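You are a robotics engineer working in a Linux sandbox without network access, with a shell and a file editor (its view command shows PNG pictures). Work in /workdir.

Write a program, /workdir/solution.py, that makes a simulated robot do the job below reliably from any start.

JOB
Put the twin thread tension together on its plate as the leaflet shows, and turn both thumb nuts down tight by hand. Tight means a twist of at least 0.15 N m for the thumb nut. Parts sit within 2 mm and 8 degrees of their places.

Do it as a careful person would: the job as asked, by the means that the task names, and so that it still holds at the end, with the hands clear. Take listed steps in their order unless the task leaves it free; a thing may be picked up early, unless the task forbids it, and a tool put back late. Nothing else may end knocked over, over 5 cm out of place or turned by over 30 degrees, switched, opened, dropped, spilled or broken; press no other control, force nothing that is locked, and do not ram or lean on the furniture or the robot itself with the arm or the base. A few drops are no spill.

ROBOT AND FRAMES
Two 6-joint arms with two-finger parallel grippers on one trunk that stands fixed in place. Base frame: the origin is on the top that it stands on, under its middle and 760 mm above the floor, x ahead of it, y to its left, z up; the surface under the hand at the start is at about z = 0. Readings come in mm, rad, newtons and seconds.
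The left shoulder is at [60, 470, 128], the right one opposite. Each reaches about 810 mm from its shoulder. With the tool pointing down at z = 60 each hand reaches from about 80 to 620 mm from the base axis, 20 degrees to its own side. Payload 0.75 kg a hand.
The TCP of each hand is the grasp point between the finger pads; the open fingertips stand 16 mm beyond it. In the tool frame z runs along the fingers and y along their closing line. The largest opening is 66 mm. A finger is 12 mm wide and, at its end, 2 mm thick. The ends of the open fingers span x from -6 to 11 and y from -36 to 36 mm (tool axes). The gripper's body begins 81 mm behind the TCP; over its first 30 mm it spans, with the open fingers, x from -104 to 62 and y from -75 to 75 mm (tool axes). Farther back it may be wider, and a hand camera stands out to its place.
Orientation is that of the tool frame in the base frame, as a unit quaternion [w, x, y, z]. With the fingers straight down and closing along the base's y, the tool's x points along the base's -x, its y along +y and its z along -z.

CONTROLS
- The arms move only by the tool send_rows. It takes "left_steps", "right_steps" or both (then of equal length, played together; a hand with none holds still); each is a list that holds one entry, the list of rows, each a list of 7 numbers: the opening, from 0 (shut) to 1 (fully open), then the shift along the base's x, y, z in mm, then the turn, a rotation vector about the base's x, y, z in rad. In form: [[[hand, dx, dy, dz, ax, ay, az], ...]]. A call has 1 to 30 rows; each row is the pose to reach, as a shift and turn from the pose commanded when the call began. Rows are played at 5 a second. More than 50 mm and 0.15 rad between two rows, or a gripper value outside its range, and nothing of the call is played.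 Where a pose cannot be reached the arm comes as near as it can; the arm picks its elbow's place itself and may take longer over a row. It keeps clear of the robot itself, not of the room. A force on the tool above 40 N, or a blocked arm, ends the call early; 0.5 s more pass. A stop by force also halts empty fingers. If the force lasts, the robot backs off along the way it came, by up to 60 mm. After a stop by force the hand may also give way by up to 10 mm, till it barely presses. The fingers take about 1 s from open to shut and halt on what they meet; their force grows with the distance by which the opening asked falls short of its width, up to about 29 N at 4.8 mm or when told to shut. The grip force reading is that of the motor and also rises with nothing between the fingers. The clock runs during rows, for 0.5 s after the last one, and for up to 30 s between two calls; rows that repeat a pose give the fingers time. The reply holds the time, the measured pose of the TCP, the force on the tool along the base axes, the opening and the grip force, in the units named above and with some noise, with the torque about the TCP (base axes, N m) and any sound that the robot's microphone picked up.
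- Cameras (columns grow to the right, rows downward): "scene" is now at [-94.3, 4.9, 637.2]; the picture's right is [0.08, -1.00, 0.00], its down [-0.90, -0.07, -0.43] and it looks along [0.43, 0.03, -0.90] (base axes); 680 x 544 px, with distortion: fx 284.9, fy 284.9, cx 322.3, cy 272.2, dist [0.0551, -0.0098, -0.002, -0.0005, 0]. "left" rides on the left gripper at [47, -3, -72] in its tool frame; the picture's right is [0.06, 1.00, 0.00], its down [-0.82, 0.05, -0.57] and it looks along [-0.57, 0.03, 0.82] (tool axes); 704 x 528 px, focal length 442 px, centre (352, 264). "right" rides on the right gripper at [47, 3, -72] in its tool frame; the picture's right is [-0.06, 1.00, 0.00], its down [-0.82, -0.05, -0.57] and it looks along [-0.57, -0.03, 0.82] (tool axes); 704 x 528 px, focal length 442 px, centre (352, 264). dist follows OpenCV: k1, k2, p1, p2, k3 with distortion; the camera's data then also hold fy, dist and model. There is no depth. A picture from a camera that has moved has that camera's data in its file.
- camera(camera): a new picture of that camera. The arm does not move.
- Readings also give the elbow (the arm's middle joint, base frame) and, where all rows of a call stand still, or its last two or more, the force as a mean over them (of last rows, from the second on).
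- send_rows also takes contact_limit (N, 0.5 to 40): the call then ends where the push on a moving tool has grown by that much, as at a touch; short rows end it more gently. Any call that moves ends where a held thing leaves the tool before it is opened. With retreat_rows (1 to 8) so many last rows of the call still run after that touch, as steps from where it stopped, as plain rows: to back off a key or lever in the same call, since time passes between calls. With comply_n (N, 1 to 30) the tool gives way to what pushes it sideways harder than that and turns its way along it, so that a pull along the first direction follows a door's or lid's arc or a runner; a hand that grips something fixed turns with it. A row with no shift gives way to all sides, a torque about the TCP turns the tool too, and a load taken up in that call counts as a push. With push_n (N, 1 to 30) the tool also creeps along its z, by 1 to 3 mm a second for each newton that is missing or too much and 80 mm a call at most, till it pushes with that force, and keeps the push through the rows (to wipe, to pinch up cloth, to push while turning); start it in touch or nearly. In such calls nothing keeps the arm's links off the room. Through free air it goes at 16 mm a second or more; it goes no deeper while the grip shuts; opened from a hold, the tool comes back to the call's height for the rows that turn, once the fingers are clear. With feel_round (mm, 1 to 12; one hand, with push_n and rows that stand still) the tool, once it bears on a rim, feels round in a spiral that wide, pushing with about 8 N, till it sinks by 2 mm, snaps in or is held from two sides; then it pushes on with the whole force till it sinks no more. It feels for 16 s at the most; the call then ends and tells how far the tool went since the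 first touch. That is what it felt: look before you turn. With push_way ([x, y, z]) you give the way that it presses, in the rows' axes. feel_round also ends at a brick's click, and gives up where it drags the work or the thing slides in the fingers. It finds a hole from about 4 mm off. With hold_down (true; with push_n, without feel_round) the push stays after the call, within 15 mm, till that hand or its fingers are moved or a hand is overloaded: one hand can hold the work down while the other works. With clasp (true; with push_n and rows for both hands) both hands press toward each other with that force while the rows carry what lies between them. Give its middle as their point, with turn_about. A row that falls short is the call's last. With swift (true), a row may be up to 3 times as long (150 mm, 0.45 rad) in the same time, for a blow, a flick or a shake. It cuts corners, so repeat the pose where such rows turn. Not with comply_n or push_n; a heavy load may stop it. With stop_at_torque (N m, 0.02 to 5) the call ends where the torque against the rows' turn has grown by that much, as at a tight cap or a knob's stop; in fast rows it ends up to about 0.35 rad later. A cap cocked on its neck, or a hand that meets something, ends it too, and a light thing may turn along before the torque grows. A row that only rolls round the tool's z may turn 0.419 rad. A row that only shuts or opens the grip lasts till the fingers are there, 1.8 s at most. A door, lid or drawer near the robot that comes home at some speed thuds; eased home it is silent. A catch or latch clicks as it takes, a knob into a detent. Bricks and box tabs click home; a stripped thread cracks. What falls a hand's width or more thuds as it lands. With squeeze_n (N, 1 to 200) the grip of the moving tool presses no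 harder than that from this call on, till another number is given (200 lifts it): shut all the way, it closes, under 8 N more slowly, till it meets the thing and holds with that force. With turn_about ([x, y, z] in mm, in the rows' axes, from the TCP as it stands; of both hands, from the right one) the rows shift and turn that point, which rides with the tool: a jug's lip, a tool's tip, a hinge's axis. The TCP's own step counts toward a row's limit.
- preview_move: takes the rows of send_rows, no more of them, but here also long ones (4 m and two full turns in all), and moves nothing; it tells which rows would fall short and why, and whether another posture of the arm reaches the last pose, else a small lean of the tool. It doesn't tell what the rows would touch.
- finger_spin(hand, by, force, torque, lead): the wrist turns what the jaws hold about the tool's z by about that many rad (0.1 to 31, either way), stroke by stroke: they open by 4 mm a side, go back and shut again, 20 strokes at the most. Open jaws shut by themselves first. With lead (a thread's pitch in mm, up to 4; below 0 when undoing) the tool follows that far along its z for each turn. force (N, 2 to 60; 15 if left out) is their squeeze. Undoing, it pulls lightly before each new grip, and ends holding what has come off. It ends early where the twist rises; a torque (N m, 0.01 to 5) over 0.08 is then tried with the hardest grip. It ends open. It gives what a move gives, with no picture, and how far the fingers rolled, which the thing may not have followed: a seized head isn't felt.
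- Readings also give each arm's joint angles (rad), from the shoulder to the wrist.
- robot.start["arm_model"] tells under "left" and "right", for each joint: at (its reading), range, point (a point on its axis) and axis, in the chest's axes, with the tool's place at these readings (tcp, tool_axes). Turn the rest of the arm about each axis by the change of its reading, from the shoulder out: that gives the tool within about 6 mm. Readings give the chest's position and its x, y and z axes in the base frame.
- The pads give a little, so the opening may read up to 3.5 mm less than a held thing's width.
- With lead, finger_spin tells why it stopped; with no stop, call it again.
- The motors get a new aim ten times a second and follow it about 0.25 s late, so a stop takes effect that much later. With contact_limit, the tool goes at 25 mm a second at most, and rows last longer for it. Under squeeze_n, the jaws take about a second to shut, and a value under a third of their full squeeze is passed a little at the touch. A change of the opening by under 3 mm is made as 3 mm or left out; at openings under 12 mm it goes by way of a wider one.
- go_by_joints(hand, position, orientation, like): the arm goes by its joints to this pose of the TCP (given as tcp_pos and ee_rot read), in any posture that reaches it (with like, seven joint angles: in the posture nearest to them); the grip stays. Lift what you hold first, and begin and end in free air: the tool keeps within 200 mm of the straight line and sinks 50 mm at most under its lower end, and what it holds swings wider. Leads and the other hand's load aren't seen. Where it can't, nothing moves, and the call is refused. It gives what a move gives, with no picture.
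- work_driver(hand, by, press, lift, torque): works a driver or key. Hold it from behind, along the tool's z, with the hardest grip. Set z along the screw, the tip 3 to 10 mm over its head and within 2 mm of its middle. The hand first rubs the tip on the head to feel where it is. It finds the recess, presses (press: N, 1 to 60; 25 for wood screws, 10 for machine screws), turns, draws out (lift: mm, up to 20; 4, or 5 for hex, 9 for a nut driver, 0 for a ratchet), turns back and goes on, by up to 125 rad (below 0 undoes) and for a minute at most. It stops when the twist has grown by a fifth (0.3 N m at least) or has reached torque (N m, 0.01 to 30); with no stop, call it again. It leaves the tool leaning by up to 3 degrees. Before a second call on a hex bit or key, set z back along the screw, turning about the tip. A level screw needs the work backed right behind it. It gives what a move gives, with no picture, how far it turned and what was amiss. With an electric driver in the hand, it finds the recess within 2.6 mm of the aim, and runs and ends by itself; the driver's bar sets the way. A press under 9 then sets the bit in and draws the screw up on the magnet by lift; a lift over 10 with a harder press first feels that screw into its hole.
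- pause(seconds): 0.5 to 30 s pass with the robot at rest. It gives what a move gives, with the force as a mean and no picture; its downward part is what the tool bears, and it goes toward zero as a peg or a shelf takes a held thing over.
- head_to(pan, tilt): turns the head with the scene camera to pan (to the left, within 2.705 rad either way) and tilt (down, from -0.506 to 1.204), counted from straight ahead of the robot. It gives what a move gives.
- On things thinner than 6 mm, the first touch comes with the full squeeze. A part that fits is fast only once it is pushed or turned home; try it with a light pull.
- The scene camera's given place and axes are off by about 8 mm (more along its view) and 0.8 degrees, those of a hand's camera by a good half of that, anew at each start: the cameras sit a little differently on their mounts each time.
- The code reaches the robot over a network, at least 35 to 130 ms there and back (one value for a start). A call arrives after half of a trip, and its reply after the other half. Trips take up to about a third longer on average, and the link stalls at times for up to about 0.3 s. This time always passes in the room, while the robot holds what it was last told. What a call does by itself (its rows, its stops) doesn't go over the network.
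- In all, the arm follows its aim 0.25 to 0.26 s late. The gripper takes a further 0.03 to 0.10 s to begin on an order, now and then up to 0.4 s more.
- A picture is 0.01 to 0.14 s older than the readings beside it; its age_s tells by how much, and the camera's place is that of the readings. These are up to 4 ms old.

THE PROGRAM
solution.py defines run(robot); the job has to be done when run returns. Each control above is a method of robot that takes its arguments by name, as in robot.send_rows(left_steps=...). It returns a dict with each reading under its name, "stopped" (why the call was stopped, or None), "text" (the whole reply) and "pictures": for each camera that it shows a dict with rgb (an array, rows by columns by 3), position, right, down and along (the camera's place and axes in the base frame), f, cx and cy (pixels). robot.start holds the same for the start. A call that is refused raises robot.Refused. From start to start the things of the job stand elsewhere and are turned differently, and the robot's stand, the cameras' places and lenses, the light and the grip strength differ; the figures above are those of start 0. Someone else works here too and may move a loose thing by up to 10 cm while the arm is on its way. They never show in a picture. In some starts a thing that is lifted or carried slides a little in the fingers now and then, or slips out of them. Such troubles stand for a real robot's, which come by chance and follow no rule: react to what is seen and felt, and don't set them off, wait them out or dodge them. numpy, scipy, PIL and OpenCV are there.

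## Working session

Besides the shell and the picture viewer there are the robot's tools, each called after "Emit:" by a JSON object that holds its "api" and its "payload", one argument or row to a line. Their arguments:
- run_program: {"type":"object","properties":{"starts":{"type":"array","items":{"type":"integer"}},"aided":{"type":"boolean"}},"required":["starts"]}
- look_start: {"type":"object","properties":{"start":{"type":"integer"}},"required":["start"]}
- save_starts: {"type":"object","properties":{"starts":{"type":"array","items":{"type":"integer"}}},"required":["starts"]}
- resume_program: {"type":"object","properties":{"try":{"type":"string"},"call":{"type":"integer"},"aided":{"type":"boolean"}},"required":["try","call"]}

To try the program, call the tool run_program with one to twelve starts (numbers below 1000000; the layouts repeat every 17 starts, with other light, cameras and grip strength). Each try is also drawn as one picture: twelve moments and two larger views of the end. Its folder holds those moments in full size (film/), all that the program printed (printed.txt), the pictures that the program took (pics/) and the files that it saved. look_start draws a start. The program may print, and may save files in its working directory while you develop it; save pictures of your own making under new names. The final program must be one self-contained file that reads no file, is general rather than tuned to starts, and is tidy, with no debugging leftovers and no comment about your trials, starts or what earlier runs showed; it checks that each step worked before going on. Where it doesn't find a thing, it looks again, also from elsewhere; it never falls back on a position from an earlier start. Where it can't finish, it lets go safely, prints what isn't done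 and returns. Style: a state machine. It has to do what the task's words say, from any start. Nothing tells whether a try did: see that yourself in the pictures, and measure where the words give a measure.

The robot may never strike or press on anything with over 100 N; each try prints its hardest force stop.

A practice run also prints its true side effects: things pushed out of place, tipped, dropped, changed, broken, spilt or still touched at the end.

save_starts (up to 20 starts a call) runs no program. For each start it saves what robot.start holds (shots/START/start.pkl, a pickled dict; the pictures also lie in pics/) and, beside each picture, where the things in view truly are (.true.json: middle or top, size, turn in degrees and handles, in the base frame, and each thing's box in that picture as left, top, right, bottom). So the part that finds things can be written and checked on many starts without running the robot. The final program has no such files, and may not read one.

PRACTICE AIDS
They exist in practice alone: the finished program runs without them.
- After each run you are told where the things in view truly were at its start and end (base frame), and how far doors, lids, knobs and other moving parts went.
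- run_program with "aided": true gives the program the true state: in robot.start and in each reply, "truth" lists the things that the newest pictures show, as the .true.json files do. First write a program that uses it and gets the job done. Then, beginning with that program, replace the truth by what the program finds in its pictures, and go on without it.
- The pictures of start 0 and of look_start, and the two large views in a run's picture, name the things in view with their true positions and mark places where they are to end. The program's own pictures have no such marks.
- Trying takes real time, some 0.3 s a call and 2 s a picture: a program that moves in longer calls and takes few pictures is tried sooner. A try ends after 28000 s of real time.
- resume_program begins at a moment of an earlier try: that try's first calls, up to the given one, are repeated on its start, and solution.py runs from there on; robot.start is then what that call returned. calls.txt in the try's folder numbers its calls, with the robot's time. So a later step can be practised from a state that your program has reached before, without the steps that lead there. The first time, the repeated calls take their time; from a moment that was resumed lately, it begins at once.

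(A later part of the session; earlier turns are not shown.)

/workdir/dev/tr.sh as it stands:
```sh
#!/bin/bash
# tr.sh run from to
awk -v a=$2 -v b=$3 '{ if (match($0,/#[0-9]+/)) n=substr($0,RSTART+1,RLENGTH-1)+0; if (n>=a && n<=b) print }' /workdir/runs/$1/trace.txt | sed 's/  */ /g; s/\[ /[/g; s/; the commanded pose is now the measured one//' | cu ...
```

Emit:
{"api": "run_program", "payload": {
  "starts": [0,1,3,5,6,7,8,9],
  "aided": true
}}

```text
start 0: the program ran to its end; ended at 1175 s after 712 calls; force stops 1, the hardest at 40 N; side effects: tension nut0 is still touched; picture: runs/022_start0/film.png
truly, at the start (base frame, mm): felt pad middle [163.0, 237.0, 24.0], turned -92.0 degrees; tension disc middle [165.0, 307.0, 24.0], turned -92.0 degrees; tension disc middle [233.0, 235.0, 24.0], turned -92.0 degrees; tension spring middle [235.0, 305.0, 33.0], turned -92.0 degrees; felt pad middle [263.0, -183.0, 24.0], turned -76.0 degrees; tension disc middle [178.0, -133.0, 24.0], turned -76.0 degrees; tension disc middle [246.0, -115.0, 24.0], turned -76.0 degrees; tension spring middle [195.0, -200.0, 33.0], turned -76.0 degrees; thumb nut middle [133.0, 111.0, 8.0], turned 0.0 degrees; thumb nut middle [153.0, -292.0, 8.0], turned 61.0 degrees; leaflet middle [457.0, 20.0, 133.0], turned -99.0 degrees; peg board middle [220.0, -158.0, 14.0], turned -76.0 degrees; peg board middle [199.0, 271.0, 14.0], turned -92.0 degrees
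truly, at the end (base frame, mm): felt pad middle [230.0, 66.0, 48.0], turned 99.0 degrees; tension disc middle [230.0, 66.0, 56.0], turned -43.0 degrees; tension spring middle [230.0, 67.0, 69.0], turned 45.0 degrees; felt pad middle [230.0, -5.0, 48.0], turned -166.0 degrees; tension disc middle [230.0, -6.0, 56.0], turned -131.0 degrees; tension disc middle [230.0, -6.0, 52.0], turned 12.0 degrees; tension spring middle [230.0, -6.0, 69.0], turned -159.0 degrees; thumb nut middle [145.0, 145.0, 18.0], turned -112.0 degrees; thumb nut middle [153.0, -292.0, 8.0], turned 61.0 degrees; peg board middle [199.0, 271.0, 14.0], turned -92.0 degrees; peg board middle [226.0, -158.0, 14.0], turned -77.0 degrees; large red heel lift middle [187.0, -630.0, 23.0], turned -90.0 degrees; leaflet middle [457.0, 20.0, 133.0], turned -99.0 degrees; leaflet middle [399.0, -640.0, 133.0], turned -90.0 degrees; large brown heel lift middle [185.0, -720.0, 23.0], turned -90.0 degrees; lift board middle [188.0, -720.0, 10.0], turned -90.0 degrees
left felt pad: DROP mode 2 at [215. 112. 134.]
right felt pad: DROP mode 0 at [ 270. -183.   51.]
right tension disc: DROP mode 1 at [248. -97. 133.]
left tension spring: DROP mode 2 at [231.  70. 121.]
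left tension spring: it is not on the stud
left tension spring: it is set down to be taken anew
left tension spring: the left arm was stopped: stopped in row 1 (left hand): the force on the tool passed its limit at 40 N (the readings are from after the stop); the commanded pose is now the measured one
left tension spring: it is set down to be taken anew
right tension spring: DROP mode 1 at [ 209. -205.  125.]
right tension spring: it did not go onto the stud
left thumb nut: DROP mode 1 at [155.  97. 134.]
left thumb nut: the left arm was stopped: out of reach
left thumb nut: the left arm was stopped: out of reach
left thumb nut: the left arm was stopped: out of reach
left thumb nut: the left arm was stopped: out of reach
left thumb nut: the left arm was stopped: out of reach
left thumb nut: the left arm was stopped: out of reach
left thumb nut: the left arm was stopped: out of reach
left thumb nut: the left arm was stopped: out of reach
left thumb nut: the left arm was stopped: out of reach
left thumb nut: the left arm was stopped: out of reach
left thumb nut: the left arm was stopped: out of reach
left thumb nut: the left arm was stopped: out of reach
Not done: a thumb nut is not in its place on the left stud.
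Not done: a thumb nut is not in its place on the right stud.
cpu 223 calls 712

start 1: the program ran to its end; ended at 1078 s after 802 calls; force stops 0; side effects: none; picture: runs/022_start1/film.png
truly, at the start (base frame, mm): felt pad middle [82.0, 133.0, 24.0], turned -119.0 degrees; tension disc middle [117.0, 194.0, 24.0], turned -119.0 degrees; tension disc middle [144.0, 99.0, 24.0], turned -119.0 degrees; tension spring middle [178.0, 160.0, 33.0], turned -119.0 degrees; felt pad middle [193.0, -280.0, 24.0], turned -97.0 degrees; tension disc middle [132.0, -202.0, 24.0], turned -97.0 degrees; tension disc middle [202.0, -211.0, 24.0], turned -97.0 degrees; tension spring middle [124.0, -272.0, 33.0], turned -97.0 degrees; thumb nut middle [154.0, 27.0, 8.0], turned -90.0 degrees; thumb nut middle [286.0, -247.0, 8.0], turned 2.0 degrees; leaflet middle [478.0, 22.0, 133.0], turned -81.0 degrees; peg board middle [163.0, -241.0, 14.0], turned -97.0 degrees; peg board middle [130.0, 146.0, 14.0], turned -119.0 degrees; leaflet middle [399.0, -690.0, 133.0], turned -90.0 degrees
truly, at the end (base frame, mm): felt pad middle [230.0, 16.0, 48.0], turned -47.0 degrees; tension disc middle [230.0, 16.0, 56.0], turned -42.0 degrees; tension disc middle [230.0, 16.0, 52.0], turned -42.0 degrees; tension spring middle [230.0, 16.0, 69.0], turned -96.0 degrees; felt pad middle [230.0, -56.0, 48.0], turned 39.0 degrees; tension disc middle [230.0, -56.0, 56.0], turned 135.0 degrees; tension disc middle [230.0, -56.0, 52.0], turned -135.0 degrees; thumb nut middle [230.0, 16.0, 93.0], turned 64.0 degrees; thumb nut middle [230.0, -56.0, 93.0], turned -160.0 degrees; peg board middle [162.0, -242.0, 14.0], turned -96.0 degrees; peg board middle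 [130.0, 146.0, 14.0], turned -119.0 degrees; large red heel lift middle [187.0, -680.0, 23.0], turned -90.0 degrees; leaflet middle [399.0, -690.0, 133.0], turned -90.0 degrees; large brown heel lift middle [185.0, -770.0, 23.0], turned -90.0 degrees; lift board middle [188.0, -770.0, 10.0], turned -90.0 degrees
left felt pad: DROP mode 0 at [ 89. 129.  54.]
right felt pad: DROP mode 2 at [225. -54. 121.]
right felt pad: it is not on the stud
left tension spring: DROP mode 1 at [207.  97. 132.]
left tension spring: it is not where it was expected
right tension spring: DROP mode 2 at [225. -55. 121.]
right tension spring: it is not on the stud
right tension spring: it is not to be found
right tension spring: it is not to be found
FAILED right tension spring
left thumb nut: DROP mode 0 at [154.  22.  42.]
right thumb nut: DROP mode 0 at [ 273. -242.   40.]
cpu 225 calls 802

start 3: the program ran to its end; ended at 1903 s after 887 calls; force stops 3, the hardest at 47 N; side effects: none; picture: runs/022_start3/film.png
truly, at the start (base frame, mm): felt pad middle [216.0, 261.0, 24.0], turned -90.0 degrees; tension disc middle [216.0, 331.0, 24.0], turned -90.0 degrees; tension disc middle [286.0, 260.0, 24.0], turned -90.0 degrees; tension spring middle [286.0, 330.0, 33.0], turned -90.0 degrees; felt pad middle [287.0, -158.0, 24.0], turned -101.0 degrees; tension disc middle [232.0, -75.0, 24.0], turned -101.0 degrees; tension disc middle [301.0, -89.0, 24.0], turned -101.0 degrees; tension spring middle [218.0, -144.0, 33.0], turned -101.0 degrees; thumb nut middle [305.0, 90.0, 8.0], turned -7.0 degrees; thumb nut middle [142.0, -218.0, 8.0], turned 68.0 degrees; peg board middle [260.0, -117.0, 14.0], turned -101.0 degrees; peg board middle [251.0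, 295.0, 14.0], turned -90.0 degrees; leaflet middle [496.0, 93.0, 133.0], turned -96.0 degrees
truly, at the end (base frame, mm): felt pad middle [230.0, 116.0, 48.0], turned -16.0 degrees; tension disc middle [230.0, 116.0, 56.0], turned -83.0 degrees; tension disc middle [230.0, 116.0, 52.0], turned 5.0 degrees; tension spring middle [231.0, 116.0, 69.0], turned 11.0 degrees; felt pad middle [230.0, 44.0, 48.0], turned 74.0 degrees; tension disc middle [230.0, 44.0, 56.0], turned 133.0 degrees; tension disc middle [230.0, 44.0, 52.0], turned 164.0 degrees; tension spring middle [229.0, 44.0, 69.0], turned 52.0 degrees; thumb nut middle [299.0, 88.0, 8.0], turned -13.0 degrees; thumb nut middle [43.0, -31.0, 8.0], turned -128.0 degrees; peg board middle [252.0, 296.0, 14.0], turned -90.0 degrees; large red heel lift middle [187.0, -580.0, 23.0], turned -90.0 degrees; leaflet middle [399.0, -590.0, 133.0], turned -90.0 degrees; peg board middle [262.0, -114.0, 14.0], turned -101.0 degrees; large brown heel lift middle [185.0, -670.0, 23.0], turned -90.0 degrees; lift board middle [188.0, -670.0, 10.0], turned -90.0 degrees
left felt pad: DROP mode 1 at [230. 153. 132.]
left felt pad: the fingers did not close on it
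left felt pad: the fingers did not close on it
left felt pad: the fingers did not close on it
left felt pad: the fingers did not close on it
left felt pad: it is not where it was expected
left felt pad: the left arm was stopped: stopped in row 4 (left hand): the held thing left the tool; the commanded pose is now the measured one
right felt pad: DROP mode 1 at [273. -62. 132.]
left tension spring: DROP mode 0 at [289. 325.  54.]
right tension spring: DROP mode 0 at [ 228. -139.   50.]
right tension spring: it is not where it was expected
right tension spring: it is not where it was expected
right tension spring: it is set down to be taken anew
left thumb nut: DROP mode 0 at [302.  79.  38.]
left thumb nut: the hand cannot get at it
left thumb nut: the hand cannot get at it
left thumb nut: the hand cannot get at it
left thumb nut: the hand cannot get at it
left thumb nut: the hand cannot get at it
left thumb nut: the hand cannot get at it
left thumb nut: the hand cannot get at it
left thumb nut: the hand cannot get at it
FAILED left thumb nut
right thumb nut: DROP mode 2 at [237.  46. 132.]
right thumb nut: it is not on the stud
right thumb nut: the right arm was stopped: stopped in row 6 (right hand): the force on the tool passed its limit at 45 N (the readings are from after the stop) (hand on the robot's body); the commanded pose is now the measured one
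right thumb nut: the hand cannot get at it
right thumb nut: the hand cannot get at it
right thumb nut: the right arm was stopped: stopped in row 6 (right hand): the force on the tool passed its limit at 41 N (the readings are from after the stop) (hand on the robot's body); the commanded pose is now the measured one
right thumb nut: the hand cannot get at it
right thumb nut: the hand cannot get at it
right thumb nut: the right arm was stopped: stopped in row 6 (right hand): the force on the tool passed its limit at 47 N (the readings are from after the stop) (hand on the robot's body); the commanded pose is now the measured one
FAILED right thumb nut
cpu 706 calls 887

start 5: the program ran to its end; ended at 844 s after 811 calls; force stops 0; side effects: none; picture: runs/022_start5/film.png
truly, at the start (base frame, mm): felt pad middle [268.0, 154.0, 24.0], turned -102.0 degrees; tension disc middle [283.0, 222.0, 24.0], turned -102.0 degrees; tension disc middle [336.0, 139.0, 24.0], turned -102.0 degrees; tension spring middle [351.0, 207.0, 33.0], turned -102.0 degrees; felt pad middle [332.0, -276.0, 24.0], turned -80.0 degrees; tension disc middle [250.0, -219.0, 24.0], turned -80.0 degrees; tension disc middle [319.0, -207.0, 24.0], turned -80.0 degrees; tension spring middle [263.0, -288.0, 33.0], turned -80.0 degrees; thumb nut middle [301.0, 305.0, 8.0], turned 85.0 degrees; thumb nut middle [93.0, -340.0, 8.0], turned 176.0 degrees; peg board middle [310.0, 180.0, 14.0], turned -102.0 degrees; leaflet middle [525.0, 36.0, 133.0], turned -94.0 degrees; peg board middle [291.0, -247.0, 14.0], turned -80.0 degrees
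truly, at the end (base frame, mm): felt pad middle [280.0, -34.0, 48.0], turned -115.0 degrees; tension disc middle [280.0, -34.0, 56.0], turned -2.0 degrees; tension spring middle [127.0, 203.0, 11.0], turned -42.0 degrees; felt pad middle [280.0, -106.0, 48.0], turned -163.0 degrees; tension disc middle [280.0, -106.0, 56.0], turned 134.0 degrees; tension spring middle [263.0, -288.0, 33.0], turned -80.0 degrees; thumb nut middle [301.0, 305.0, 8.0], turned 85.0 degrees; thumb nut middle [93.0, -340.0, 8.0], turned 176.0 degrees; peg board middle [291.0, -247.0, 14.0], turned -80.0 degrees; large red heel lift middle [237.0, -730.0, 23.0], turned -90.0 degrees; leaflet middle [449.0, -740.0, 133.0], turned -90.0 degrees
left felt pad: DROP mode 1 at [268.  66. 133.]
right tension disc: DROP mode 0 at [ 314. -203.   53.]
right tension disc: DROP mode 1 at [ 253. -197.  132.]
left tension spring: DROP mode 2 at [276. -31. 139.]
left tension spring: it is not on the stud
left tension spring: it is set down to be taken anew
left tension spring: it is not to be found
left tension spring: the left arm was stopped: out of reach
left tension spring: the left arm was stopped: out of reach
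left tension spring: the left arm was stopped: out of reach
left tension spring: the left arm was stopped: out of reach
left tension spring: the left arm was stopped: out of reach
left tension spring: the left arm was stopped: out of reach
left tension spring: the left arm was stopped: out of reach
left tension spring: the left arm was stopped: out of reach
left tension spring: the left arm was stopped: out of reach
Not done: a tension spring is not in its place on the left stud.
Not done: a tension spring is not in its place on the right stud.
Not done: a thumb nut is not in its place on the left stud.
Not done: a thumb nut is not in its place on the right stud.
cpu 141 calls 811

start 6: the program ran to its end; ended at 901 s after 536 calls; force stops 0; side effects: none; picture: runs/022_start6/film.png
truly, at the start (base frame, mm): felt pad middle [92.0, 172.0, 24.0], turned -81.0 degrees; tension disc middle [81.0, 241.0, 24.0], turned -81.0 degrees; tension disc middle [162.0, 183.0, 24.0], turned -81.0 degrees; tension spring middle [150.0, 252.0, 33.0], turned -81.0 degrees; felt pad middle [218.0, -216.0, 24.0], turned -81.0 degrees; tension disc middle [138.0, -158.0, 24.0], turned -81.0 degrees; tension disc middle [207.0, -147.0, 24.0], turned -81.0 degrees; tension spring middle [149.0, -227.0, 33.0], turned -81.0 degrees; thumb nut middle [288.0, 151.0, 8.0], turned -94.0 degrees; thumb nut middle [305.0, -343.0, 8.0], turned 73.0 degrees; leaflet middle [451.0, -21.0, 133.0], turned -97.0 degrees; peg board middle [121.0, 212.0, 14.0], turned -81.0 degrees; peg board middle [178.0, -187.0, 14.0], turned -81.0 degrees
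truly, at the end (base frame, mm): felt pad middle [230.0, 66.0, 48.0], turned 46.0 degrees; tension disc middle [229.0, 66.0, 56.0], turned -2.0 degrees; tension disc middle [230.0, 66.0, 52.0], turned 24.0 degrees; tension spring middle [229.0, 66.0, 69.0], turned -105.0 degrees; felt pad middle [230.0, -6.0, 48.0], turned 154.0 degrees; tension disc middle [230.0, -6.0, 56.0], turned 133.0 degrees; tension disc middle [230.0, -6.0, 52.0], turned -137.0 degrees; tension spring middle [230.0, -6.0, 69.0], turned -177.0 degrees; thumb nut middle [230.0, 66.0, 93.0], turned -7.0 degrees; thumb nut middle [230.0, -6.0, 93.0], turned -16.0 degrees; peg board middle [121.0, 212.0, 14.0], turned -81.0 degrees; peg board middle [178.0, -187.0, 14.0], turned -81.0 degrees; large red heel lift middle [187.0, -630.0, 23.0], turned -90.0 degrees; leaflet middle [399.0, -640.0, 133.0], turned -90.0 degrees; large brown heel lift middle [185.0, -720.0, 23.0], turned -90.0 degrees; lift board middle [188.0, -720.0, 10.0], turned -90.0 degrees
right felt pad: DROP mode 1 at [221.  -1. 127.]
right felt pad: it is not on the stud
left tension disc: DROP mode 2 at [223.  68. 119.]
left tension disc: it is not on the stud
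left tension disc: DROP mode 2 at [198.  94. 133.]
left tension spring: DROP mode 0 at [145. 251.  51.]
left tension spring: it is not where it was expected
left tension spring: it is not where it was expected
left tension spring: it is set down to be taken anew
right tension spring: DROP mode 0 at [ 138. -221.   54.]
left thumb nut: DROP mode 2 at [224.  64. 135.]
left thumb nut: it is not home
right thumb nut: DROP mode 0 at [ 299. -333.   39.]
cpu 183 calls 536

start 7: the program ran to its end; ended at 1148 s after 679 calls; force stops 0; side effects: tension nut1 is still touched; picture: runs/022_start7/film.png
truly, at the start (base frame, mm): felt pad middle [155.0, 216.0, 24.0], turned -85.0 degrees; tension disc middle [149.0, 286.0, 24.0], turned -85.0 degrees; tension disc middle [225.0, 222.0, 24.0], turned -85.0 degrees; tension spring middle [219.0, 291.0, 33.0], turned -85.0 degrees; felt pad middle [262.0, -271.0, 24.0], turned -113.0 degrees; tension disc middle [225.0, -179.0, 24.0], turned -113.0 degrees; tension disc middle [289.0, -206.0, 24.0], turned -113.0 degrees; tension spring middle [198.0, -244.0, 33.0], turned -113.0 degrees; thumb nut middle [29.0, 294.0, 8.0], turned 90.0 degrees; thumb nut middle [89.0, -217.0, 8.0], turned -49.0 degrees; leaflet middle [479.0, 141.0, 133.0], turned -84.0 degrees; peg board middle [243.0, -225.0, 14.0], turned -113.0 degrees; peg board middle [187.0, 254.0, 14.0], turned -85.0 degrees
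truly, at the end (base frame, mm): felt pad middle [231.0, 66.0, 48.0], turned 39.0 degrees; tension disc middle [231.0, 66.0, 56.0], turned 32.0 degrees; tension disc middle [230.0, 66.0, 52.0], turned -4.0 degrees; tension spring middle [230.0, 66.0, 69.0], turned -26.0 degrees; felt pad middle [230.0, -6.0, 48.0], turned 163.0 degrees; tension disc middle [230.0, -6.0, 56.0], turned 135.0 degrees; tension disc middle [230.0, -6.0, 52.0], turned 158.0 degrees; tension spring middle [230.0, -5.0, 69.0], turned -95.0 degrees; thumb nut middle [230.0, 66.0, 93.0], turned -132.0 degrees; thumb nut middle [80.0, 199.0, 8.0], turned -47.0 degrees; peg board middle [187.0, 254.0, 14.0], turned -85.0 degrees; leaflet middle [479.0, 141.0, 133.0], turned -84.0 degrees
left tension spring: DROP mode 1 at [222. 233. 133.]
left tension spring: it is set down to be taken anew
right tension spring: DROP mode 1 at [239. -12. 124.]
right tension spring: it is not on the stud
right tension spring: it is not where it was expected
right tension spring: it is set down to be taken anew
right tension spring: it is set down to be taken anew
left thumb nut: DROP mode 1 at [232.  67. 136.]
left thumb nut: it is not on the stud
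left thumb nut: it is set down to be taken anew
left thumb nut: it is not where it was expected
right thumb nut: row 1 steps farther than a row can; nothing moved
right thumb nut: row 1 steps farther than a row can; nothing moved
right thumb nut: row 1 steps farther than a row can; nothing moved
right thumb nut: row 1 steps farther than a row can; nothing moved
right thumb nut: row 1 steps farther than a row can; nothing moved
right thumb nut: row 1 steps farther than a row can; nothing moved
right thumb nut: row 1 steps farther than a row can; nothing moved
right thumb nut: row 1 steps farther than a row can; nothing moved
right thumb nut: row 1 steps farther than a row can; nothing moved
right thumb nut: row 1 steps farther than a row can; nothing moved
right thumb nut: row 1 steps farther than a row can; nothing moved
right thumb nut: row 1 steps farther than a row can; nothing moved
right thumb nut: row 1 steps farther than a row can; nothing moved
Not done: a thumb nut is not in its place on the right stud.
cpu 285 calls 679

start 8: the program ran to its end; ended at 1054 s after 1374 calls; force stops 0; side effects: none; picture: runs/022_start8/film.png
truly, at the start (base frame, mm): felt pad middle [235.0, 109.0, 24.0], turned -73.0 degrees; tension disc middle [215.0, 176.0, 24.0], turned -73.0 degrees; tension disc middle [302.0, 130.0, 24.0], turned -73.0 degrees; tension spring middle [282.0, 197.0, 33.0], turned -73.0 degrees; felt pad middle [295.0, -336.0, 24.0], turned -86.0 degrees; tension disc middle [220.0, -271.0, 24.0], turned -86.0 degrees; tension disc middle [290.0, -266.0, 24.0], turned -86.0 degrees; tension spring middle [225.0, -340.0, 33.0], turned -86.0 degrees; thumb nut middle [220.0, 267.0, 8.0], turned 21.0 degrees; thumb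 nut middle [50.0, -341.0, 8.0], turned 36.0 degrees; leaflet middle [475.0, -107.0, 133.0], turned -84.0 degrees; peg board middle [259.0, 153.0, 14.0], turned -73.0 degrees; peg board middle [257.0, -303.0, 14.0], turned -86.0 degrees
truly, at the end (base frame, mm): felt pad middle [280.0, -34.0, 48.0], turned 40.0 degrees; tension disc middle [280.0, -34.0, 56.0], turned -161.0 degrees; tension disc middle [280.0, -34.0, 52.0], turned 40.0 degrees; tension spring middle [341.0, 48.0, 11.0], turned -152.0 degrees; felt pad middle [280.0, -106.0, 48.0], turned 176.0 degrees; tension disc middle [280.0, -106.0, 56.0], turned -131.0 degrees; tension disc middle [280.0, -106.0, 52.0], turned 132.0 degrees; tension spring middle [280.0, -106.0, 69.0], turned 172.0 degrees; thumb nut middle [280.0, -34.0, 93.0], turned 98.0 degrees; thumb nut middle [280.0, -106.0, 93.0], turned -58.0 degrees; peg board middle [257.0, -304.0, 14.0], turned -86.0 degrees; peg board middle [260.0, 153.0, 14.0], turned -73.0 degrees; leaflet middle [475.0, -107.0, 133.0], turned -84.0 degrees; large red heel lift middle [237.0, -730.0, 23.0], turned -90.0 degrees; leaflet middle [449.0, -740.0, 133.0], turned -90.0 degrees
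left tension disc: DROP mode 1 at [233. 139. 133.]
left tension spring: DROP mode 1 at [288. -12. 133.]
left tension spring: it is not on the stud
left tension spring: it is not to be found
left tension spring: it is not to be found
FAILED left tension spring
right tension spring: DROP mode 1 at [ 244. -299.  132.]
left thumb nut: DROP mode 0 at [228. 268.  39.]
cpu 303 calls 1374

start 9: the program ran to its end; ended at 1211 s after 800 calls; force stops 0; side effects: none; picture: runs/022_start9/film.png
truly, at the start (base frame, mm): felt pad middle [199.0, 189.0, 24.0], turned -81.0 degrees; tension disc middle [188.0, 259.0, 24.0], turned -81.0 degrees; tension disc middle [268.0, 201.0, 24.0], turned -81.0 degrees; tension spring middle [257.0, 270.0, 33.0], turned -81.0 degrees; felt pad middle [203.0, -235.0, 24.0], turned -90.0 degrees; tension disc middle [133.0, -165.0, 24.0], turned -90.0 degrees; tension disc middle [203.0, -165.0, 24.0], turned -90.0 degrees; tension spring middle [133.0, -235.0, 33.0], turned -90.0 degrees; thumb nut middle [29.0, 159.0, 8.0], turned 148.0 degrees; thumb nut middle [258.0, -358.0, 8.0], turned 68.0 degrees; peg board middle [228.0, 230.0, 14.0], turned -81.0 degrees; leaflet middle [462.0, 31.0, 133.0], turned -84.0 degrees; peg board middle [168.0, -200.0, 14.0], turned -90.0 degrees
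truly, at the end (base frame, mm): felt pad middle [230.0, 16.0, 48.0], turned 47.0 degrees; tension disc middle [230.0, 16.0, 56.0], turned 41.0 degrees; tension disc middle [229.0, 16.0, 52.0], turned 99.0 degrees; tension spring middle [230.0, 15.0, 69.0], turned 20.0 degrees; felt pad middle [230.0, -56.0, 48.0], turned -137.0 degrees; tension disc middle [230.0, -56.0, 56.0], turned 139.0 degrees; tension disc middle [230.0, -56.0, 52.0], turned -132.0 degrees; tension spring middle [230.0, -55.0, 69.0], turned 149.0 degrees; thumb nut middle [230.0, 16.0, 93.0], turned -100.0 degrees; thumb nut middle [237.0, -168.0, 14.0], turned -35.0 degrees; peg board middle [230.0, 226.0, 14.0], turned -81.0 degrees; peg board middle [168.0, -200.0, 14.0], turned -90.0 degrees; large red heel lift middle [187.0, -680.0, 23.0], turned -90.0 degrees; leaflet middle [399.0, -690.0, 133.0], turned -90.0 degrees; leaflet middle [462.0, 31.0, 133.0], turned -84.0 degrees; lift board middle [188.0, -770.0, 10.0], turned -90.0 degrees
left felt pad: DROP mode 0 at [195. 185.  54.]
right felt pad: DROP mode 1 at [ 202. -228.  127.]
left tension disc: DROP mode 1 at [231.  23. 132.]
left tension disc: it is not on the stud
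left tension spring: DROP mode 0 at [256. 263.  54.]
right tension spring: DROP mode 0 at [ 129. -228.   53.]
left thumb nut: DROP mode 1 at [ 29. 152. 110.]
right thumb nut: DROP mode 2 at [225. -50. 133.]
right thumb nut: it is not on the stud
right thumb nut: it is not to be found
right thumb nut: it is not to be found
FAILED right thumb nut
cpu 387 calls 800
```

```bash
cd /workdir; grep -n "out of reach" runs/022_start0/trace.txt | head -3 | cut -c1-400; n=$(grep -m1 "left thumb nut: the left arm was stopped" runs/022_start0/trace.txt | sed 's/^#\([0-9]*\).*/\1/'); echo $n; dev/tr.sh 022_start0 $((n-22)) $((n+5)) 330
```

```text
1018:   #701 !! left hand out of reach, approached as far as the arm can: row 1 (row 1: the arm would meet the robot's body; short by 3.0 mm and 0.017 rad)
1020:#701 left thumb nut: the left arm was stopped: out of reach
1022:   #702 !! left hand out of reach, approached as far as the arm can: row 1 (row 1: the arm would meet the robot's body; short by 15.0 mm and 0.035 rad)
701
 #679 scene
TRUTH [([144.0, 59.0, 8.0], -35.0, 180)]
== #679 left thumb nut find_boards t=1116.7
== #679 left thumb nut search t=1116.7
 #680 REACH [132.39 105.95 0. ] yaw -0.47 lean 0.00
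 #681 l move n=15 daim [925 577 -337 5 -248 437] dq [922 558 -320 3 -244 440] lead [3 -4 -14 1 0 1] at [92.3 125.1 144.3] F [-0.8 10.4 -1.6] w 65.9 err [-0.06 -1.37 -0.66]
 #683 REACH [138.83 59.57 5.92] yaw -1.68 lean 0.00
 #684 l move n=17 daim [-137 90 -134 -5 51 -1338] dq [-131 89 -135 -4 49 -1330] lead [-3 -3 -12 0 3 -6] at [144.3 103.6 151.6] F [-2.1 6.2 -0.5] w 65.9 err [0.53 -0.66 0.66]
 #685 RECOGNISE near [132.39 105.95 0. ] (array([140.08, 59.56, 11.98]), array([0. , 0.12, -0.99]))
== #685 left thumb nut take t=1139.1
 #686 REACH [140.08 60.49 4.53] yaw -0.78 lean -0.70
 #687 l move n=19 daim [346 34 559 -1140 -746 2183] dq [340 30 548 -1144 -746 2176] lead [3 1 -1 4 3 1] at [116.4 81.4 48.4] F [-0.2 -1.3 5.1] w 45.1 err [-1.03 -1.28 0.91]
 #688 fit outline 0.70/74 at [141.3 61.12 13.48] moved [1.22 1.56 1.5 ] tilt [-2.17 1.6 ] 177
 #689 l move n=6 daim [-70 113 -53 -140 -67 108] dq [-62 114 -41 -132 -58 113] lead [-5 0 -12 -4 -5 -5] at [135. 64.5 21.6] F [-1.6 9.4 2.8] w 45.1 err [-0.83 -1.9 1.71]
 #690 l nudge n=2 daim [19 0 0 0 39 0] dq [11 2 -4 5 28 -12] lead [2 -3 -8 -10 6 7] at [134.9 65.3 22.8] F [2.2 9. 3.1] w 45.1 err 
 #691 fit outline 0.68/40 at [142.77 60.58 12.64] moved [1.47 -0.54 -0.84] tilt [2.05 1.09] 178
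 #692 l move n=3 daim [-31 16 10 -22 -49 14] dq [-23 12 2 -29 -36 23] lead [-6 2 0 -3 -7 -2] at [138.9 63.5 17.7] F [-3.9 1.9 9.1] w 45.1 err [-0.84 -0.51 1.72]
 #693 l set_f n=1 daim [0 0 0 0 0 0] dq [-9 -1 4 -10 -5 -2] lead [2 3 -4 7 -3 0] at [141.9 64.4 17.5] F [-2.3 3.9 9.8] w 27.3 err 
 #694 fit outline 0.69/21 at [143.72 62.42 13.37] moved [0.95 1.84 0.73] tilt [4.01 2.06] 175
 #695 l move n=6 daim [0 -96 -26 108 29 -134] dq [2 -54 -20 114 24 -129] lead [0 -39 -10 1 2 -4] at [141.3 62.1 38.7] F [1. -0.2 -6.7] w 27.3 err [-0.63 -2.33 1.21]
== #695 left thumb nut bring t=1154.9
== #695 left thumb nut set_down t=1154.9
 #697 REACH [136.39 143.95 10. ] yaw -2.54 lean 0.55
 #699 l move n=33 daim [-1 173 -289 739 738 -2551] dq [-4 133 -288 742 729 -2559] lead [3 1 -10 -3 11 3] at [133.7 143.1 35.7] F [0.2 -2.4 4.4] w 27.3 err [-0.21 1. -2.8 ]
 #700 l move n=3 daim [0 32 12 -6 -39 20] dq [1 33 5 -5 -34 17] lead [3 -1 -4 -4 7 6] at [133.4 141.7 21.7] F [0.2 -1.5 4.3] w 27.3 err [-0.51 -0.38 -1.71]
 #701 !! left hand out of reach, approached as far as the arm can: row 1 (row 1: the arm would meet the robot's body; short by 3.0 mm and 0.017 rad)
 #701 l ease n=1 daim [-3 -15 -4 4 -6 -6] dq [1 1 0 -2 1 3] lead [0 0 0 0 0 0] at [133.4 141.8 21.7] F [0.7 3.2 1.5] w 27.3 err 
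#701 left thumb nut: the left arm was stopped: out of reach
== #701 left thumb nut retreat t=1165.9
 #702 !! left hand out of reach, approached as far as the arm can: row 1 (row 1: the arm would meet the robot's body; short by 15.0 mm and 0.035 rad)
 #702 l move n=11 daim [0 -220 -160 30 306 -150] dq [0 0 0 0 0 0] lead [0 0 0 0 0 0] at [133.4 141.8 21.6] F [-0.1 1.9 1.7] w 27.3 err [-0. 0. -110.44]
#702 left thumb nut: the left arm was stopped: out of reach
== #702 left thumb nut retreat t=1166.7
 #703 !! left hand out of reach, approached as far as the arm can: row 1 (row 1: the arm would meet the robot's body; short by 16.0 mm and 0.035 rad)
 #703 l move n=11 daim [0 -220 -160 30 306 -151] dq [0 0 0 0 0 0] lead [0 0 0 0 0 0] at [133.4 141.8 21.6] F [0.4 2.3 1. ] w 27.3 err [0. 0. -110.44]
#703 left thumb nut: the left arm was stopped: out of reach
== #703 left thumb nut retreat t=1167.6
 #704 !! left hand out of reach, approached as far as the arm can: row 1 (row 1: the arm would meet the robot's body; short by 15.0 mm and 0.035 rad)
 #704 l move n=11 daim [0 -220 -160 30 306 -151] dq [0 0 0 0 0 0] lead [0 0 0 0 0 0] at [133.4 141.8 21.5] F [-0.3 2.6 1.8] w 27.3 err [-0. 0. -110.54]
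#704 left thumb nut: the left arm was stopped: out of reach
== #704 left thumb nut retreat t=1168.5
 #705 !! left hand out of reach, approached as far as the arm can: row 1 (row 1: the arm would meet the robot's body; short by 16.0 mm and 0.035 rad)
 #705 l move n=11 daim [0 -220 -160 30 306 -151] dq [0 1 -1 1 2 -1] lead [0 0 0 0 0 0] at [133.4 141.8 21.5] F [-0.5 3.3 1. ] w 27.3 err [-0. 0. -110.53]
#705 left thumb nut: the left arm was stopped: out of reach
== #705 left thumb nut retreat t=1169.3
 #706 !! left hand out of reach, approached as far as the arm can: row 1 (row 1: the arm would meet the robot's body; short by 16.0 mm and 0.035 rad)
 #706 l move n=11 daim [0 -220 -160 30 306 -150] dq [0 0 0 0 0 0] lead [0 0 0 0 0 0] at [133.4 141.9 21.5] F [0.4 2.6 1.7] w 27.3 err [0. 0.1 -110.53]
#706 left thumb nut: the left arm was stopped: out of reach
== #706 left thumb nut retreat t=1170.2
```

```bash
cd /workdir; n=$(grep -m1 "the left arm was stopped" runs/022_start5/trace.txt | sed 's/^#\([0-9]*\).*/\1/'); echo $n; dev/tr.sh 022_start5 $((n-12)) $((n+4)) 330; echo; n=$(grep -m1 "farther than" runs/022_start7/trace.txt | sed 's/^#\([0-9]*\).*/\1/'); echo $n; dev/tr.sh 022_start7 $((n-32)) $((n+2)) 230
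```

```text
803
 #802 REACH [133.43 181.31 0. ] yaw -0.42 lean -0.55
 #803 !! left hand out of reach, approached as far as the arm can: row 3 (row 3: the arm would meet the robot's body; short by 25.0 mm and 0.035 rad)
 #803 l move n=15 daim [-34 -659 1006 -243 -117 558] dq [3 -9 -16 4 28 -8] lead [0 0 0 0 0 0] at [-152.6 37.2 125.8] F [-0.2 -1.1 -6. ] w 66.0 err [-181.83 -190.78 25.75]
#803 left tension spring: the left arm was stopped: out of reach
== #803 left tension spring retreat t=836.8
 #804 !! left hand out of reach, approached as far as the arm can: row 1 (row 1: the arm would meet the robot's body; short by 14.0 mm and 0.035 rad)
 #804 l ease n=1 daim [0 -23 -10 0 0 0] dq [0 0 -1 0 1 -1] lead [0 0 0 0 0 0] at [-152.6 37.1 126.2] F [-0.6 -2. -5.4] w 66.0 err 
#804 left tension spring: the left arm was stopped: out of reach
== #804 left tension spring retreat t=837.6
 #805 !! left hand out of reach, approached as far as the arm can: row 1 (row 1: the arm would meet the robot's body; short by 15.0 mm and 0.035 rad)
 #805 l ease n=1 daim [0 -23 -10 0 0 0] dq [0 0 -3 0 2 -1] lead [0 0 0 0 0 0] at [-152.8 37. 126.9] F [-1.3 -2. -5.6] w 66.0 err 
#805 left tension spring: the left arm was stopped: out of reach
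== #805 left tension spring retreat t=838.5
 #806 !! left hand out of reach, approached as far as the arm can: row 1 (row 1: the arm would meet the robot's body; short by 14.0 mm and 0.035 rad)
 #806 l ease n=1 daim [0 -23 -10 0 0 0] dq [-1 -1 1 1 -2 1] lead [0 0 0 0 0 0] at [-152.8 36.9 127.3] F [-1.7 -1.8 -5.1] w 66.0 err 
#806 left tension spring: the left arm was stopped: out of reach
== #806 left tension spring retreat t=839.3
 #807 !! left hand out of reach, approached as far as the arm can: row 1 (row 1: the arm would meet the robot's body; short by 14.0 mm and 0.035 rad)
 #807 l ease n=1 daim [0 -23 -10 0 0 0] dq [0 0 -1 0 1 -1] lead [0 0 0 0 0 0] at [-152.7 36.8 127.6] F [-1.7 -1.6 -5.1] w 66.0 err 
#807 left tension spring: the left arm was stopped: out of reach
== #807 left tension spring retreat t=840.1

667
 #636 scene
== #636 right thumb nut find_boards t=826.6
== #636 right thumb nut search t=826.6
 #637 REACH [87.55 200.16 0. ] yaw 0.33 lean 0.00
 #638 r move n=27 daim [1041 1426 -1612 0 -315 705] dq [1024 1421 -1591 3 -324 691] lead [0 0 -24 -1 7 -4] at [43.4 185.4 148.7] F [1.4 -23.9 -6.9] w 66.0 err [-1.56 -0.14 3.7 ]
 #640 REACH [86.75 197.26 7.58] yaw 1.53 lean 0.00
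 #641 r move n=17 daim [-69 -86 28 0 170 -1264] dq [-68 -35 10 0 169 -1265] lead [-1 -50 -6 -2 8 -2] at [86.7 152.2 153.5] F [0.8 22. 2.9] w 66.0 err [1.71 -0.07 0.95]
 #642 RECOGNISE near [87.55 200.16 0. ] (array([86.32, 198.73, -1.88]), array([0., 0., 1.]))
== #642 right thumb nut take t=1117.1
 #643 REACH [86.32 198.73 5.62] yaw 0.63 lean -0.20
 #644 r move n=16 daim [63 220 -12 -193 -258 1038] dq [62 181 -11 -194 -247 1039] lead [0 -12 -7 0 -3 -3] at [81.9 196.8 62.7] F [0.1 -24.2 -2.1] w 45.1 err [1.72 2.56 2.54]
 #645 fit outline 0.88/69 at [86.8 197.35 -2.22] moved [0.48 -1.38 -0.34] tilt [-0.04 0. ] 0
 #646 r move n=7 daim [-11 69 -14 -7 -36 -7] dq [-6 64 -8 -4 -39 -9] lead [-4 -8 -12 -3 0 -2] at [85.9 200. 26.3] F [0.1 -15.8 0.6] w 45.1 err [-0.82 2.72 3.67]
 #647 r nudge n=2 daim [-1 0 0 0 20 0] dq [-1 13 -23 2 33 -4] lead [-4 -21 11 -5 -13 2] at [87. 197.2 23.8] F [-0.1 -11.3 0.5] w 45.1 err 
 #648 fit outline 0.83/68 at [85.9 197.48 -1.42] moved [-0.9 0.13 0.8 ] tilt [0.06 0.11] 0
 #649 r nudge n=2 daim [0 20 0 0 0 0] dq [1 -2 10 -4 -6 3] lead [-4 1 1 -2 -7 0] at [87.1 196.6 22. ] F [0. -23.2 4.9] w 45.1 err 
 #650 r nudge n=2 daim [0 4 0 0 0 0] dq [0 -2 4 0 -4 3] lead [-4 7 -4 -1 -3 -3] at [87. 196.7 22. ] F [-1.3 13. 14.8] w 45.1 err 
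 #651 r nudge n=2 daim [0 4 0 0 0 0] dq [0 3 -6 0 5 -3] lead [-4 8 3 -2 -8 -1] at [87. 196.7 22. ] F [-1.7 -24. 8.8] w 45.1 err 
 #652 r nudge n=2 daim [0 4 0 0 0 0] dq [0 -2 5 1 -5 -2] lead [-4 14 -2 -3 -3 1] at [87. 196.8 22. ] F [-1.1 12.3 18.4] w 45.4 err 
 #653 r nudge n=2 daim [0 4 0 0 0 0] dq [0 -3 6 0 -5 1] lead [-4 20 -9 -3 2 1] at [86.9 196.8 22. ] F [-2.7 10.5 18.7] w 45.6 err 
 #654 r nudge n=2 daim [0 4 0 0 0 0] dq [0 2 -5 0 4 0] lead [-4 22 -4 -2 -2 1] at [86.9 196.7 22. ] F [-1.3 -22.6 14. ] w 45.1 err 
 #655 r nudge n=2 daim [0 3 0 0 0 0] dq [1 -5 11 -5 -9 6] lead [-5 30 -15 3 6 -5] at [86.9 196.6 22. ] F [-1.6 10.2 20.4] w 45.1 err 
 #656 r nudge n=2 daim [0 -5 0 0 0 0] dq [0 9 -19 2 14 -3] lead [-5 15 4 1 -8 -2] at [86.9 196.9 21.9] F [-2.2 8.6 19.3] w 45.6 err 
 #657 r nudge n=2 daim [0 3 0 0 0 0] dq [0 -2 4 0 -2 -2] lead [-5 21 0 0 -6 0] at [86.9 196.7 21.9] F [-0.9 -23.3 12.7] w 45.1 err 
 #658 r nudge n=2 daim [0 3 0 0 0 0] dq [0 1 -2 0 1 0] lead [-5 23 2 0 -7 0] at [86.9 196.8 21.9] F [-2.3 -12.1 16.1] w 45.4 err 
 #659 r nudge n=2 daim [0 1 0 0 0 0] dq [0 0 0 0 0 0] lead [-5 25 2 0 -7 0] at [86.9 196.8 21.9] F [-1.1 -10. 17.8] w 45.4 err 
 #660 r nudge n=2 daim [0 0 0 0 0 0] dq [1 -5 11 -2 -9 2] lead [-6 30 -9 3 2 -2] at [86.8 196.7 21.9] F [-1.5 9. 20.8] w 45.4 err 
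 #661 r nudge n=2 daim [0 -5 0 0 0 0] dq [0 3 -6 0 5 -3] lead [-6 22 -3 2 -3 1] at [86.9 196.7 21.9] F [-1.8 -13.4 13.4] w 45.1 err 
 #662 r nudge n=2 daim [0 3 0 0 0 0] dq [0 0 0 0 0 0] lead [-6 25 -3 2 -3 1] at [86.9 196.7 21.9] F [-1.9 -6.5 16.8] w 45.1 err 
 #663 r nudge n=2 daim [0 0 0 0 0 0] dq [0 1 -2 0 1 0] lead [-6 24 -1 2 -4 1] at [86.8 196.8 21.9] F [-1.5 -8.9 15.7] w 45.4 err 
 #664 r nudge n=2 daim [0 1 0 0 0 0] dq [0 0 0 0 0 0] lead [-6 25 -1 2 -4 1] at [86.8 196.8 21.9] F [-1.6 -10.4 16.8] w 45.4 err 
 #665 r set_f n=1 daim [0 0 0 0 0 0] dq [-3 6 -8 -5 7 0] lead [-3 19 7 7 -11 1] at [89.7 196.5 20.6] F [0.5 -17.4 14.5] w 28.6 err 
 #666 fit outline 0.80/53 at [86.78 198.27 -1.2 ] moved [0.88 0.79 0.22] tilt [0.96 -1. ] 1
 #667 r move n=6 daim [6 -131 39 -15 -16 9] dq [0 0 0 0 0 0] lead [-3 19 7 7 -11 1] at [89.7 196.5 20.6] F [0.5 -17.4 14.5] w 28.6 err [0. 0. -20.]
#667 right thumb nut: row 1 steps farther than a row can; nothing moved
== #667 right thumb nut retreat t=1147.1
 #668 r move n=11 daim [8 -276 27 -19 20 -3] dq [0 0 0 0 0 0] lead [-3 19 7 7 -11 1] at [89.7 196.5 20.6] F [0.5 -17.4 14.5] w 28.6 err [0. 0. -111.41]
#668 right thumb nut: row 1 steps farther than a row can; nothing moved
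== #668 right thumb nut retreat t=1147.1
 #669 r move n=11 daim [8 -276 27 -19 20 -3] dq [0 0 0 0 0 0] lead [-3 19 7 7 -11 1] at [89.7 196.5 20.6] F [0.5 -17.4 14.5] w 28.6 err [0. 0. -111.41]
#669 right thumb nut: row 1 steps farther than a row can; nothing moved
== #669 right thumb nut retreat t=1147.1
```

```bash
cd /workdir; dev/tr.sh 022_start5 780 803 200 | grep -v nudge | tail -22; echo; n=$(grep -m1 "robot's body" runs/022_start3/trace.txt | sed 's/^ *#\([0-9]*\).*/\1/'); echo $n; dev/tr.sh 022_start3 $((n-8)) $((n+3)) 230; ls runs/022_start3/pics | grep scene | tail -3
```

```text
 #802 REACH [133.43 181.31 0. ] yaw -0.42 lean -0.55
 #803 !! left hand out of reach, approached as far as the arm can: row 3 (row 3: the arm would meet the robot's body; short by 25.0 mm and 0.035 rad)
 #803 l move n=15 daim [-34 -659 1006 -243 -117 558] dq [3 -9 -16 4 28 -8] lead [0 0 0 0 0 0] at [-152.6 37.2 125.8] F [-0.2 -1.1 -6. ] w 66.0 err [-181.83 -190.78 25.75]
#803 left tension spring: the left arm was stopped: out of reach
== #803 left tension spring retreat t=836.8

757
 #749 REACH [155.16 -223.44 0. ] yaw -0.30 lean 0.00
 #750 r move n=11 daim [820 319 -61 5 -264 1120] dq [804 299 -46 2 -257 1105] lead [3 4 -11 3 -6 1] at [112. -209.8 146.3] F [-0.6 -8.2 -1.9] w 65.9 err [-0.12 0.4 1.31]
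 #751 RECOGNISE near [155.16 -223.44 0. ] None
 #753 REACH [61.16 -41.44 0. ] yaw -0.08 lean 0.00
 #754 r move n=11 daim [299 542 -661 -6 122 75] dq [299 551 -667 -2 121 79] lead [3 -6 -6 -1 -4 -3] at [16.5 -36.6 146.8] F [1.5 -11.1 -2.4] w 65.9 err [0.2 1.14 1.84]
 #755 RECOGNISE near [61.16 -41.44 0. ] None
 #756 REACH [311.16 88.56 0. ] yaw -1.40 lean 0.00
 #757 !! stopped in row 6 (right hand): the force on the tool passed its limit at 45 N (the readings are from after the stop) (hand on the robot's body)
 #757 r move n=19 daim [-491 551 -870 0 -160 843] dq [-19 16 -23 26 -6 -59] lead [0 0 0 0 0 0] at [19.1 -29. 146.4] F [2.4 -7. 0.5] w 65.9 err [-284.51 -161.97 1.44]
#757 right thumb nut: the right arm was stopped: stopped in row 6 (right hand): the force on the tool passed its limit at 45 N (the readings are from after the stop) (hand on the robot's body)
== #757 right thumb nut retreat t=1361.3
 #758 r ease n=1 daim [0 -20 -9 0 0 0] dq [1 0 -1 -4 2 -2] lead [-1 -20 -8 4 -1 2] at [19.4 -29. 146.7] F [-0.3 4.3 -3. ] w 65.9 err 
 #759 r set_f n=1 daim [0 0 0 0 0 0] dq [0 -1 2 2 -3 -1] lead [-1 -19 -10 2 2 3] at [19.2 -29. 146.9] F [-0.5 4.3 -3.7] w 65.9 err 
 #760 r move n=2 daim [0 0 0 0 0 0] dq [1 0 0 0 1 1] lead [-1 -19 -9 2 1 2] at [18.9 -29.1 147.2] F [0. 3.5 -2.6] w 65.9 err [-0.31 -0.1 0.3 ]
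905_scene.png
925_scene.json
925_scene.png
```

View /workdir/runs/022_start3/film.png

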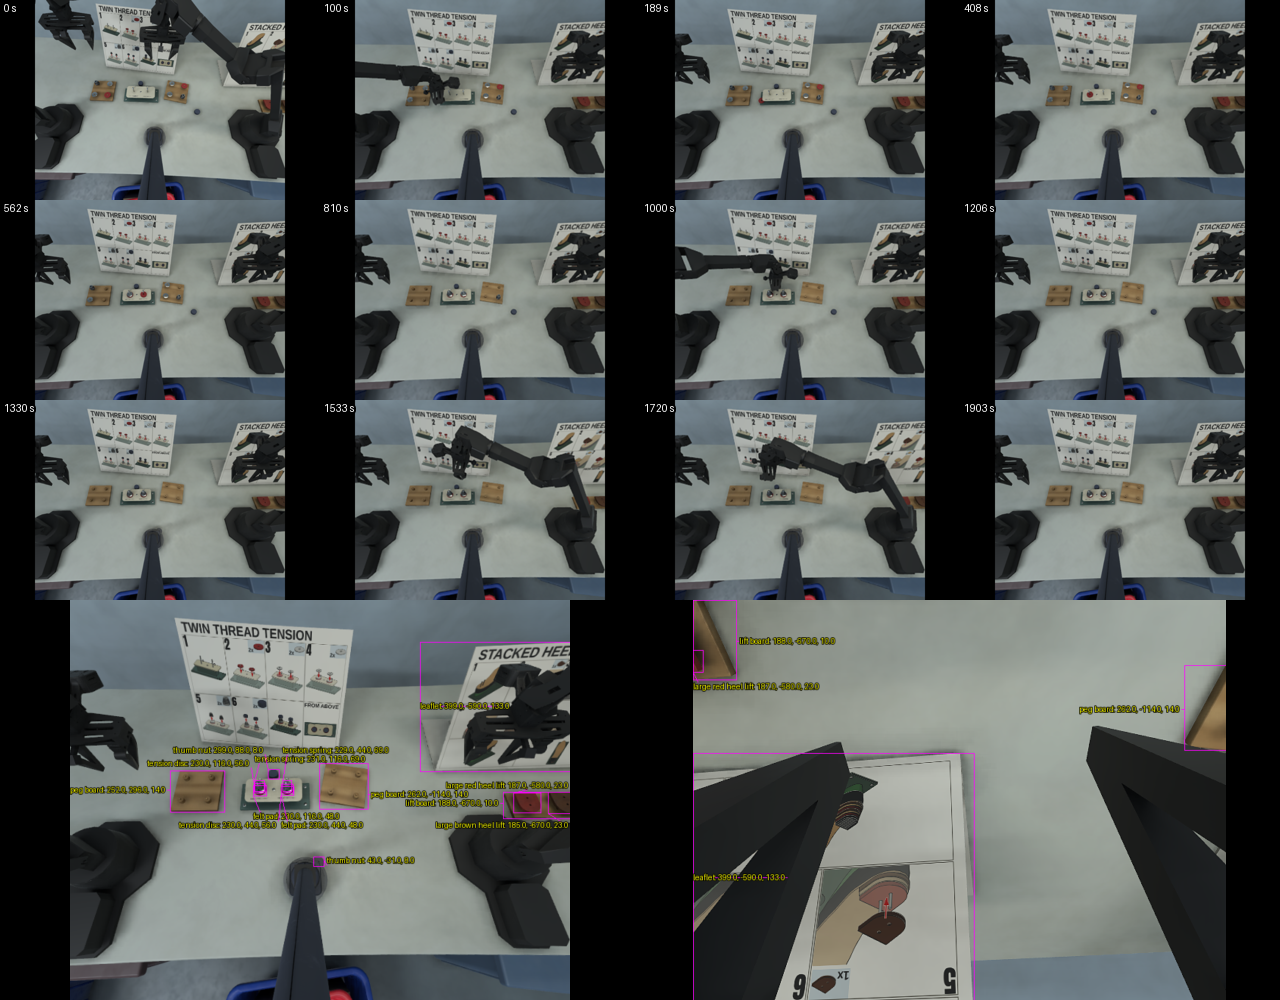

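```bash
cd /workdir; grep -n -E "REACH|RECOGNISE|TRUTH|^#|move" runs/022_start5/trace.txt | tail -42 | head -32 | sed 's/  */ /g' | cut -c1-220 | sed 's/daim.*lead/ lead/'
```

```text
652: #426 REACH [133.43 181.31 0. ] yaw -0.12 lean 0.00
653: #427 l move n=8  lead [ 6 -27 4 -2 -4 4] at [ 88.7 186. 145.8] F [ 1.9 -9.7 -0.1] w 66.0 err [-0.05 -0.79 0.79]
654: #429 REACH [119.67 204.66 8.7 ] yaw -1.35 lean 0.00
655: #430 l move n=17  lead [ -3 -23 -1 -3 4 -2] at [109.7 249.5 152.7] F [ 0.9 -8.8 1.1] w 66.0 err [-0.11 0.89 -1.02]
656: #431 RECOGNISE near [133.43 181.31 0. ] None
657:#431 left tension spring: it is not to be found
661: #434 l move n=2  lead [ 0 -9 -8 0 1 0] at [109.7 249.9 152.4] F [ 2.3 -4.8 1.1] w 66.0 err [-0. 0.1 -0.1]
664: #436 l move n=19  lead [ -3 4 -15 -2 4 3] at [218.8 369.7 199.5] F [-5.5 2.3 -5.4] w 66.0 err [-1.16 -0.27 -0.5 ]
667:TRUTH [([127.0, 203.0, 11.0], -42.0, 0)]
670: #439 l move n=19  lead [ 2 3 -18 0 2 -5] at [314.2 217.9 170.8] F [-6.5 5.9 -2. ] w 66.0 err [-0.5 1.02 0.79]
671: #440 fit board_outline 1.00/146 at [317.4 164.61 0.78] moved [ 1.77 -7.28 0.78] tilt [ 0.09 -0.52] 1
672: #440 fit board_outline 1.00/146 at [317.4 164.61 0.79] moved [0. 0. 0.01] tilt [ 0.09 -0.53] 1
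674: #441 REACH [115.63 199.89 0. ] yaw -0.47 lean 0.00
675: #442 l move n=16  lead [ 1 -21 -4 -1 -4 7] at [ 74.2 221.5 144.3] F [ 1.4 -9.1 1.4] w 66.0 err [-1.25 1.33 -0.69]
676: #444 REACH [119.5 204. 12.58] yaw -1.65 lean 0.00
677: #445 l move n=17  lead [ -3 -21 -2 -1 2 -2] at [123. 250.4 157. ] F [ 0.7 -7.6 -0.2] w 66.0 err [-0.03 1.51 -0.55]
678: #446 RECOGNISE near [115.63 199.89 0. ] None
679: #529 REACH [-64.37 27.89 0. ] yaw -0.94 lean -0.35
680: #530 l move n=15  lead [ 4 -1 -7 -6 -2 2] at [-117.4 104. 118.6] F [2.3 3.4 2.4] w 66.0 err [ 0.88 1.59 -2.14]
681: #531 RECOGNISE near [-64.37 27.89 0. ] None
682: #559 REACH [-90.37 33.89 0. ] yaw -1.00 lean -0.20
683: #560 l move n=5  lead [ -5 4 -21 3 11 -5] at [-130.4 95.6 134.6] F [ 5.3 9.9 -2.3] w 66.0 err [-0.84 0.22 1.44]
684: #561 RECOGNISE near [-90.37 33.89 0. ] None
685: #648 REACH [-90.37 -34.11 0. ] yaw -0.81 lean -0.35
686: #649 l move n=6  lead [ 4 -4 -11 -7 -6 8] at [-152.2 35.3 116.9] F [ 6.7 9.6 -1. ] w 66.0 err [ 1.57 2.78 -3.84]
687: #650 RECOGNISE near [-90.37 -34.11 0. ] None
688: #802 REACH [133.43 181.31 0. ] yaw -0.42 lean -0.55
690: #803 l move n=15  lead [0 0 0 0 0 0] at [-152.6 37.2 125.8] F [-0.2 -1.1 -6. ] w 66.0 err [-181.83 -190.78 25.75]
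691:#803 left tension spring: the left arm was stopped: out of reach
695:#804 left tension spring: the left arm was stopped: out of reach
699:#805 left tension spring: the left arm was stopped: out of reach
703:#806 left tension spring: the left arm was stopped: out of reach
```

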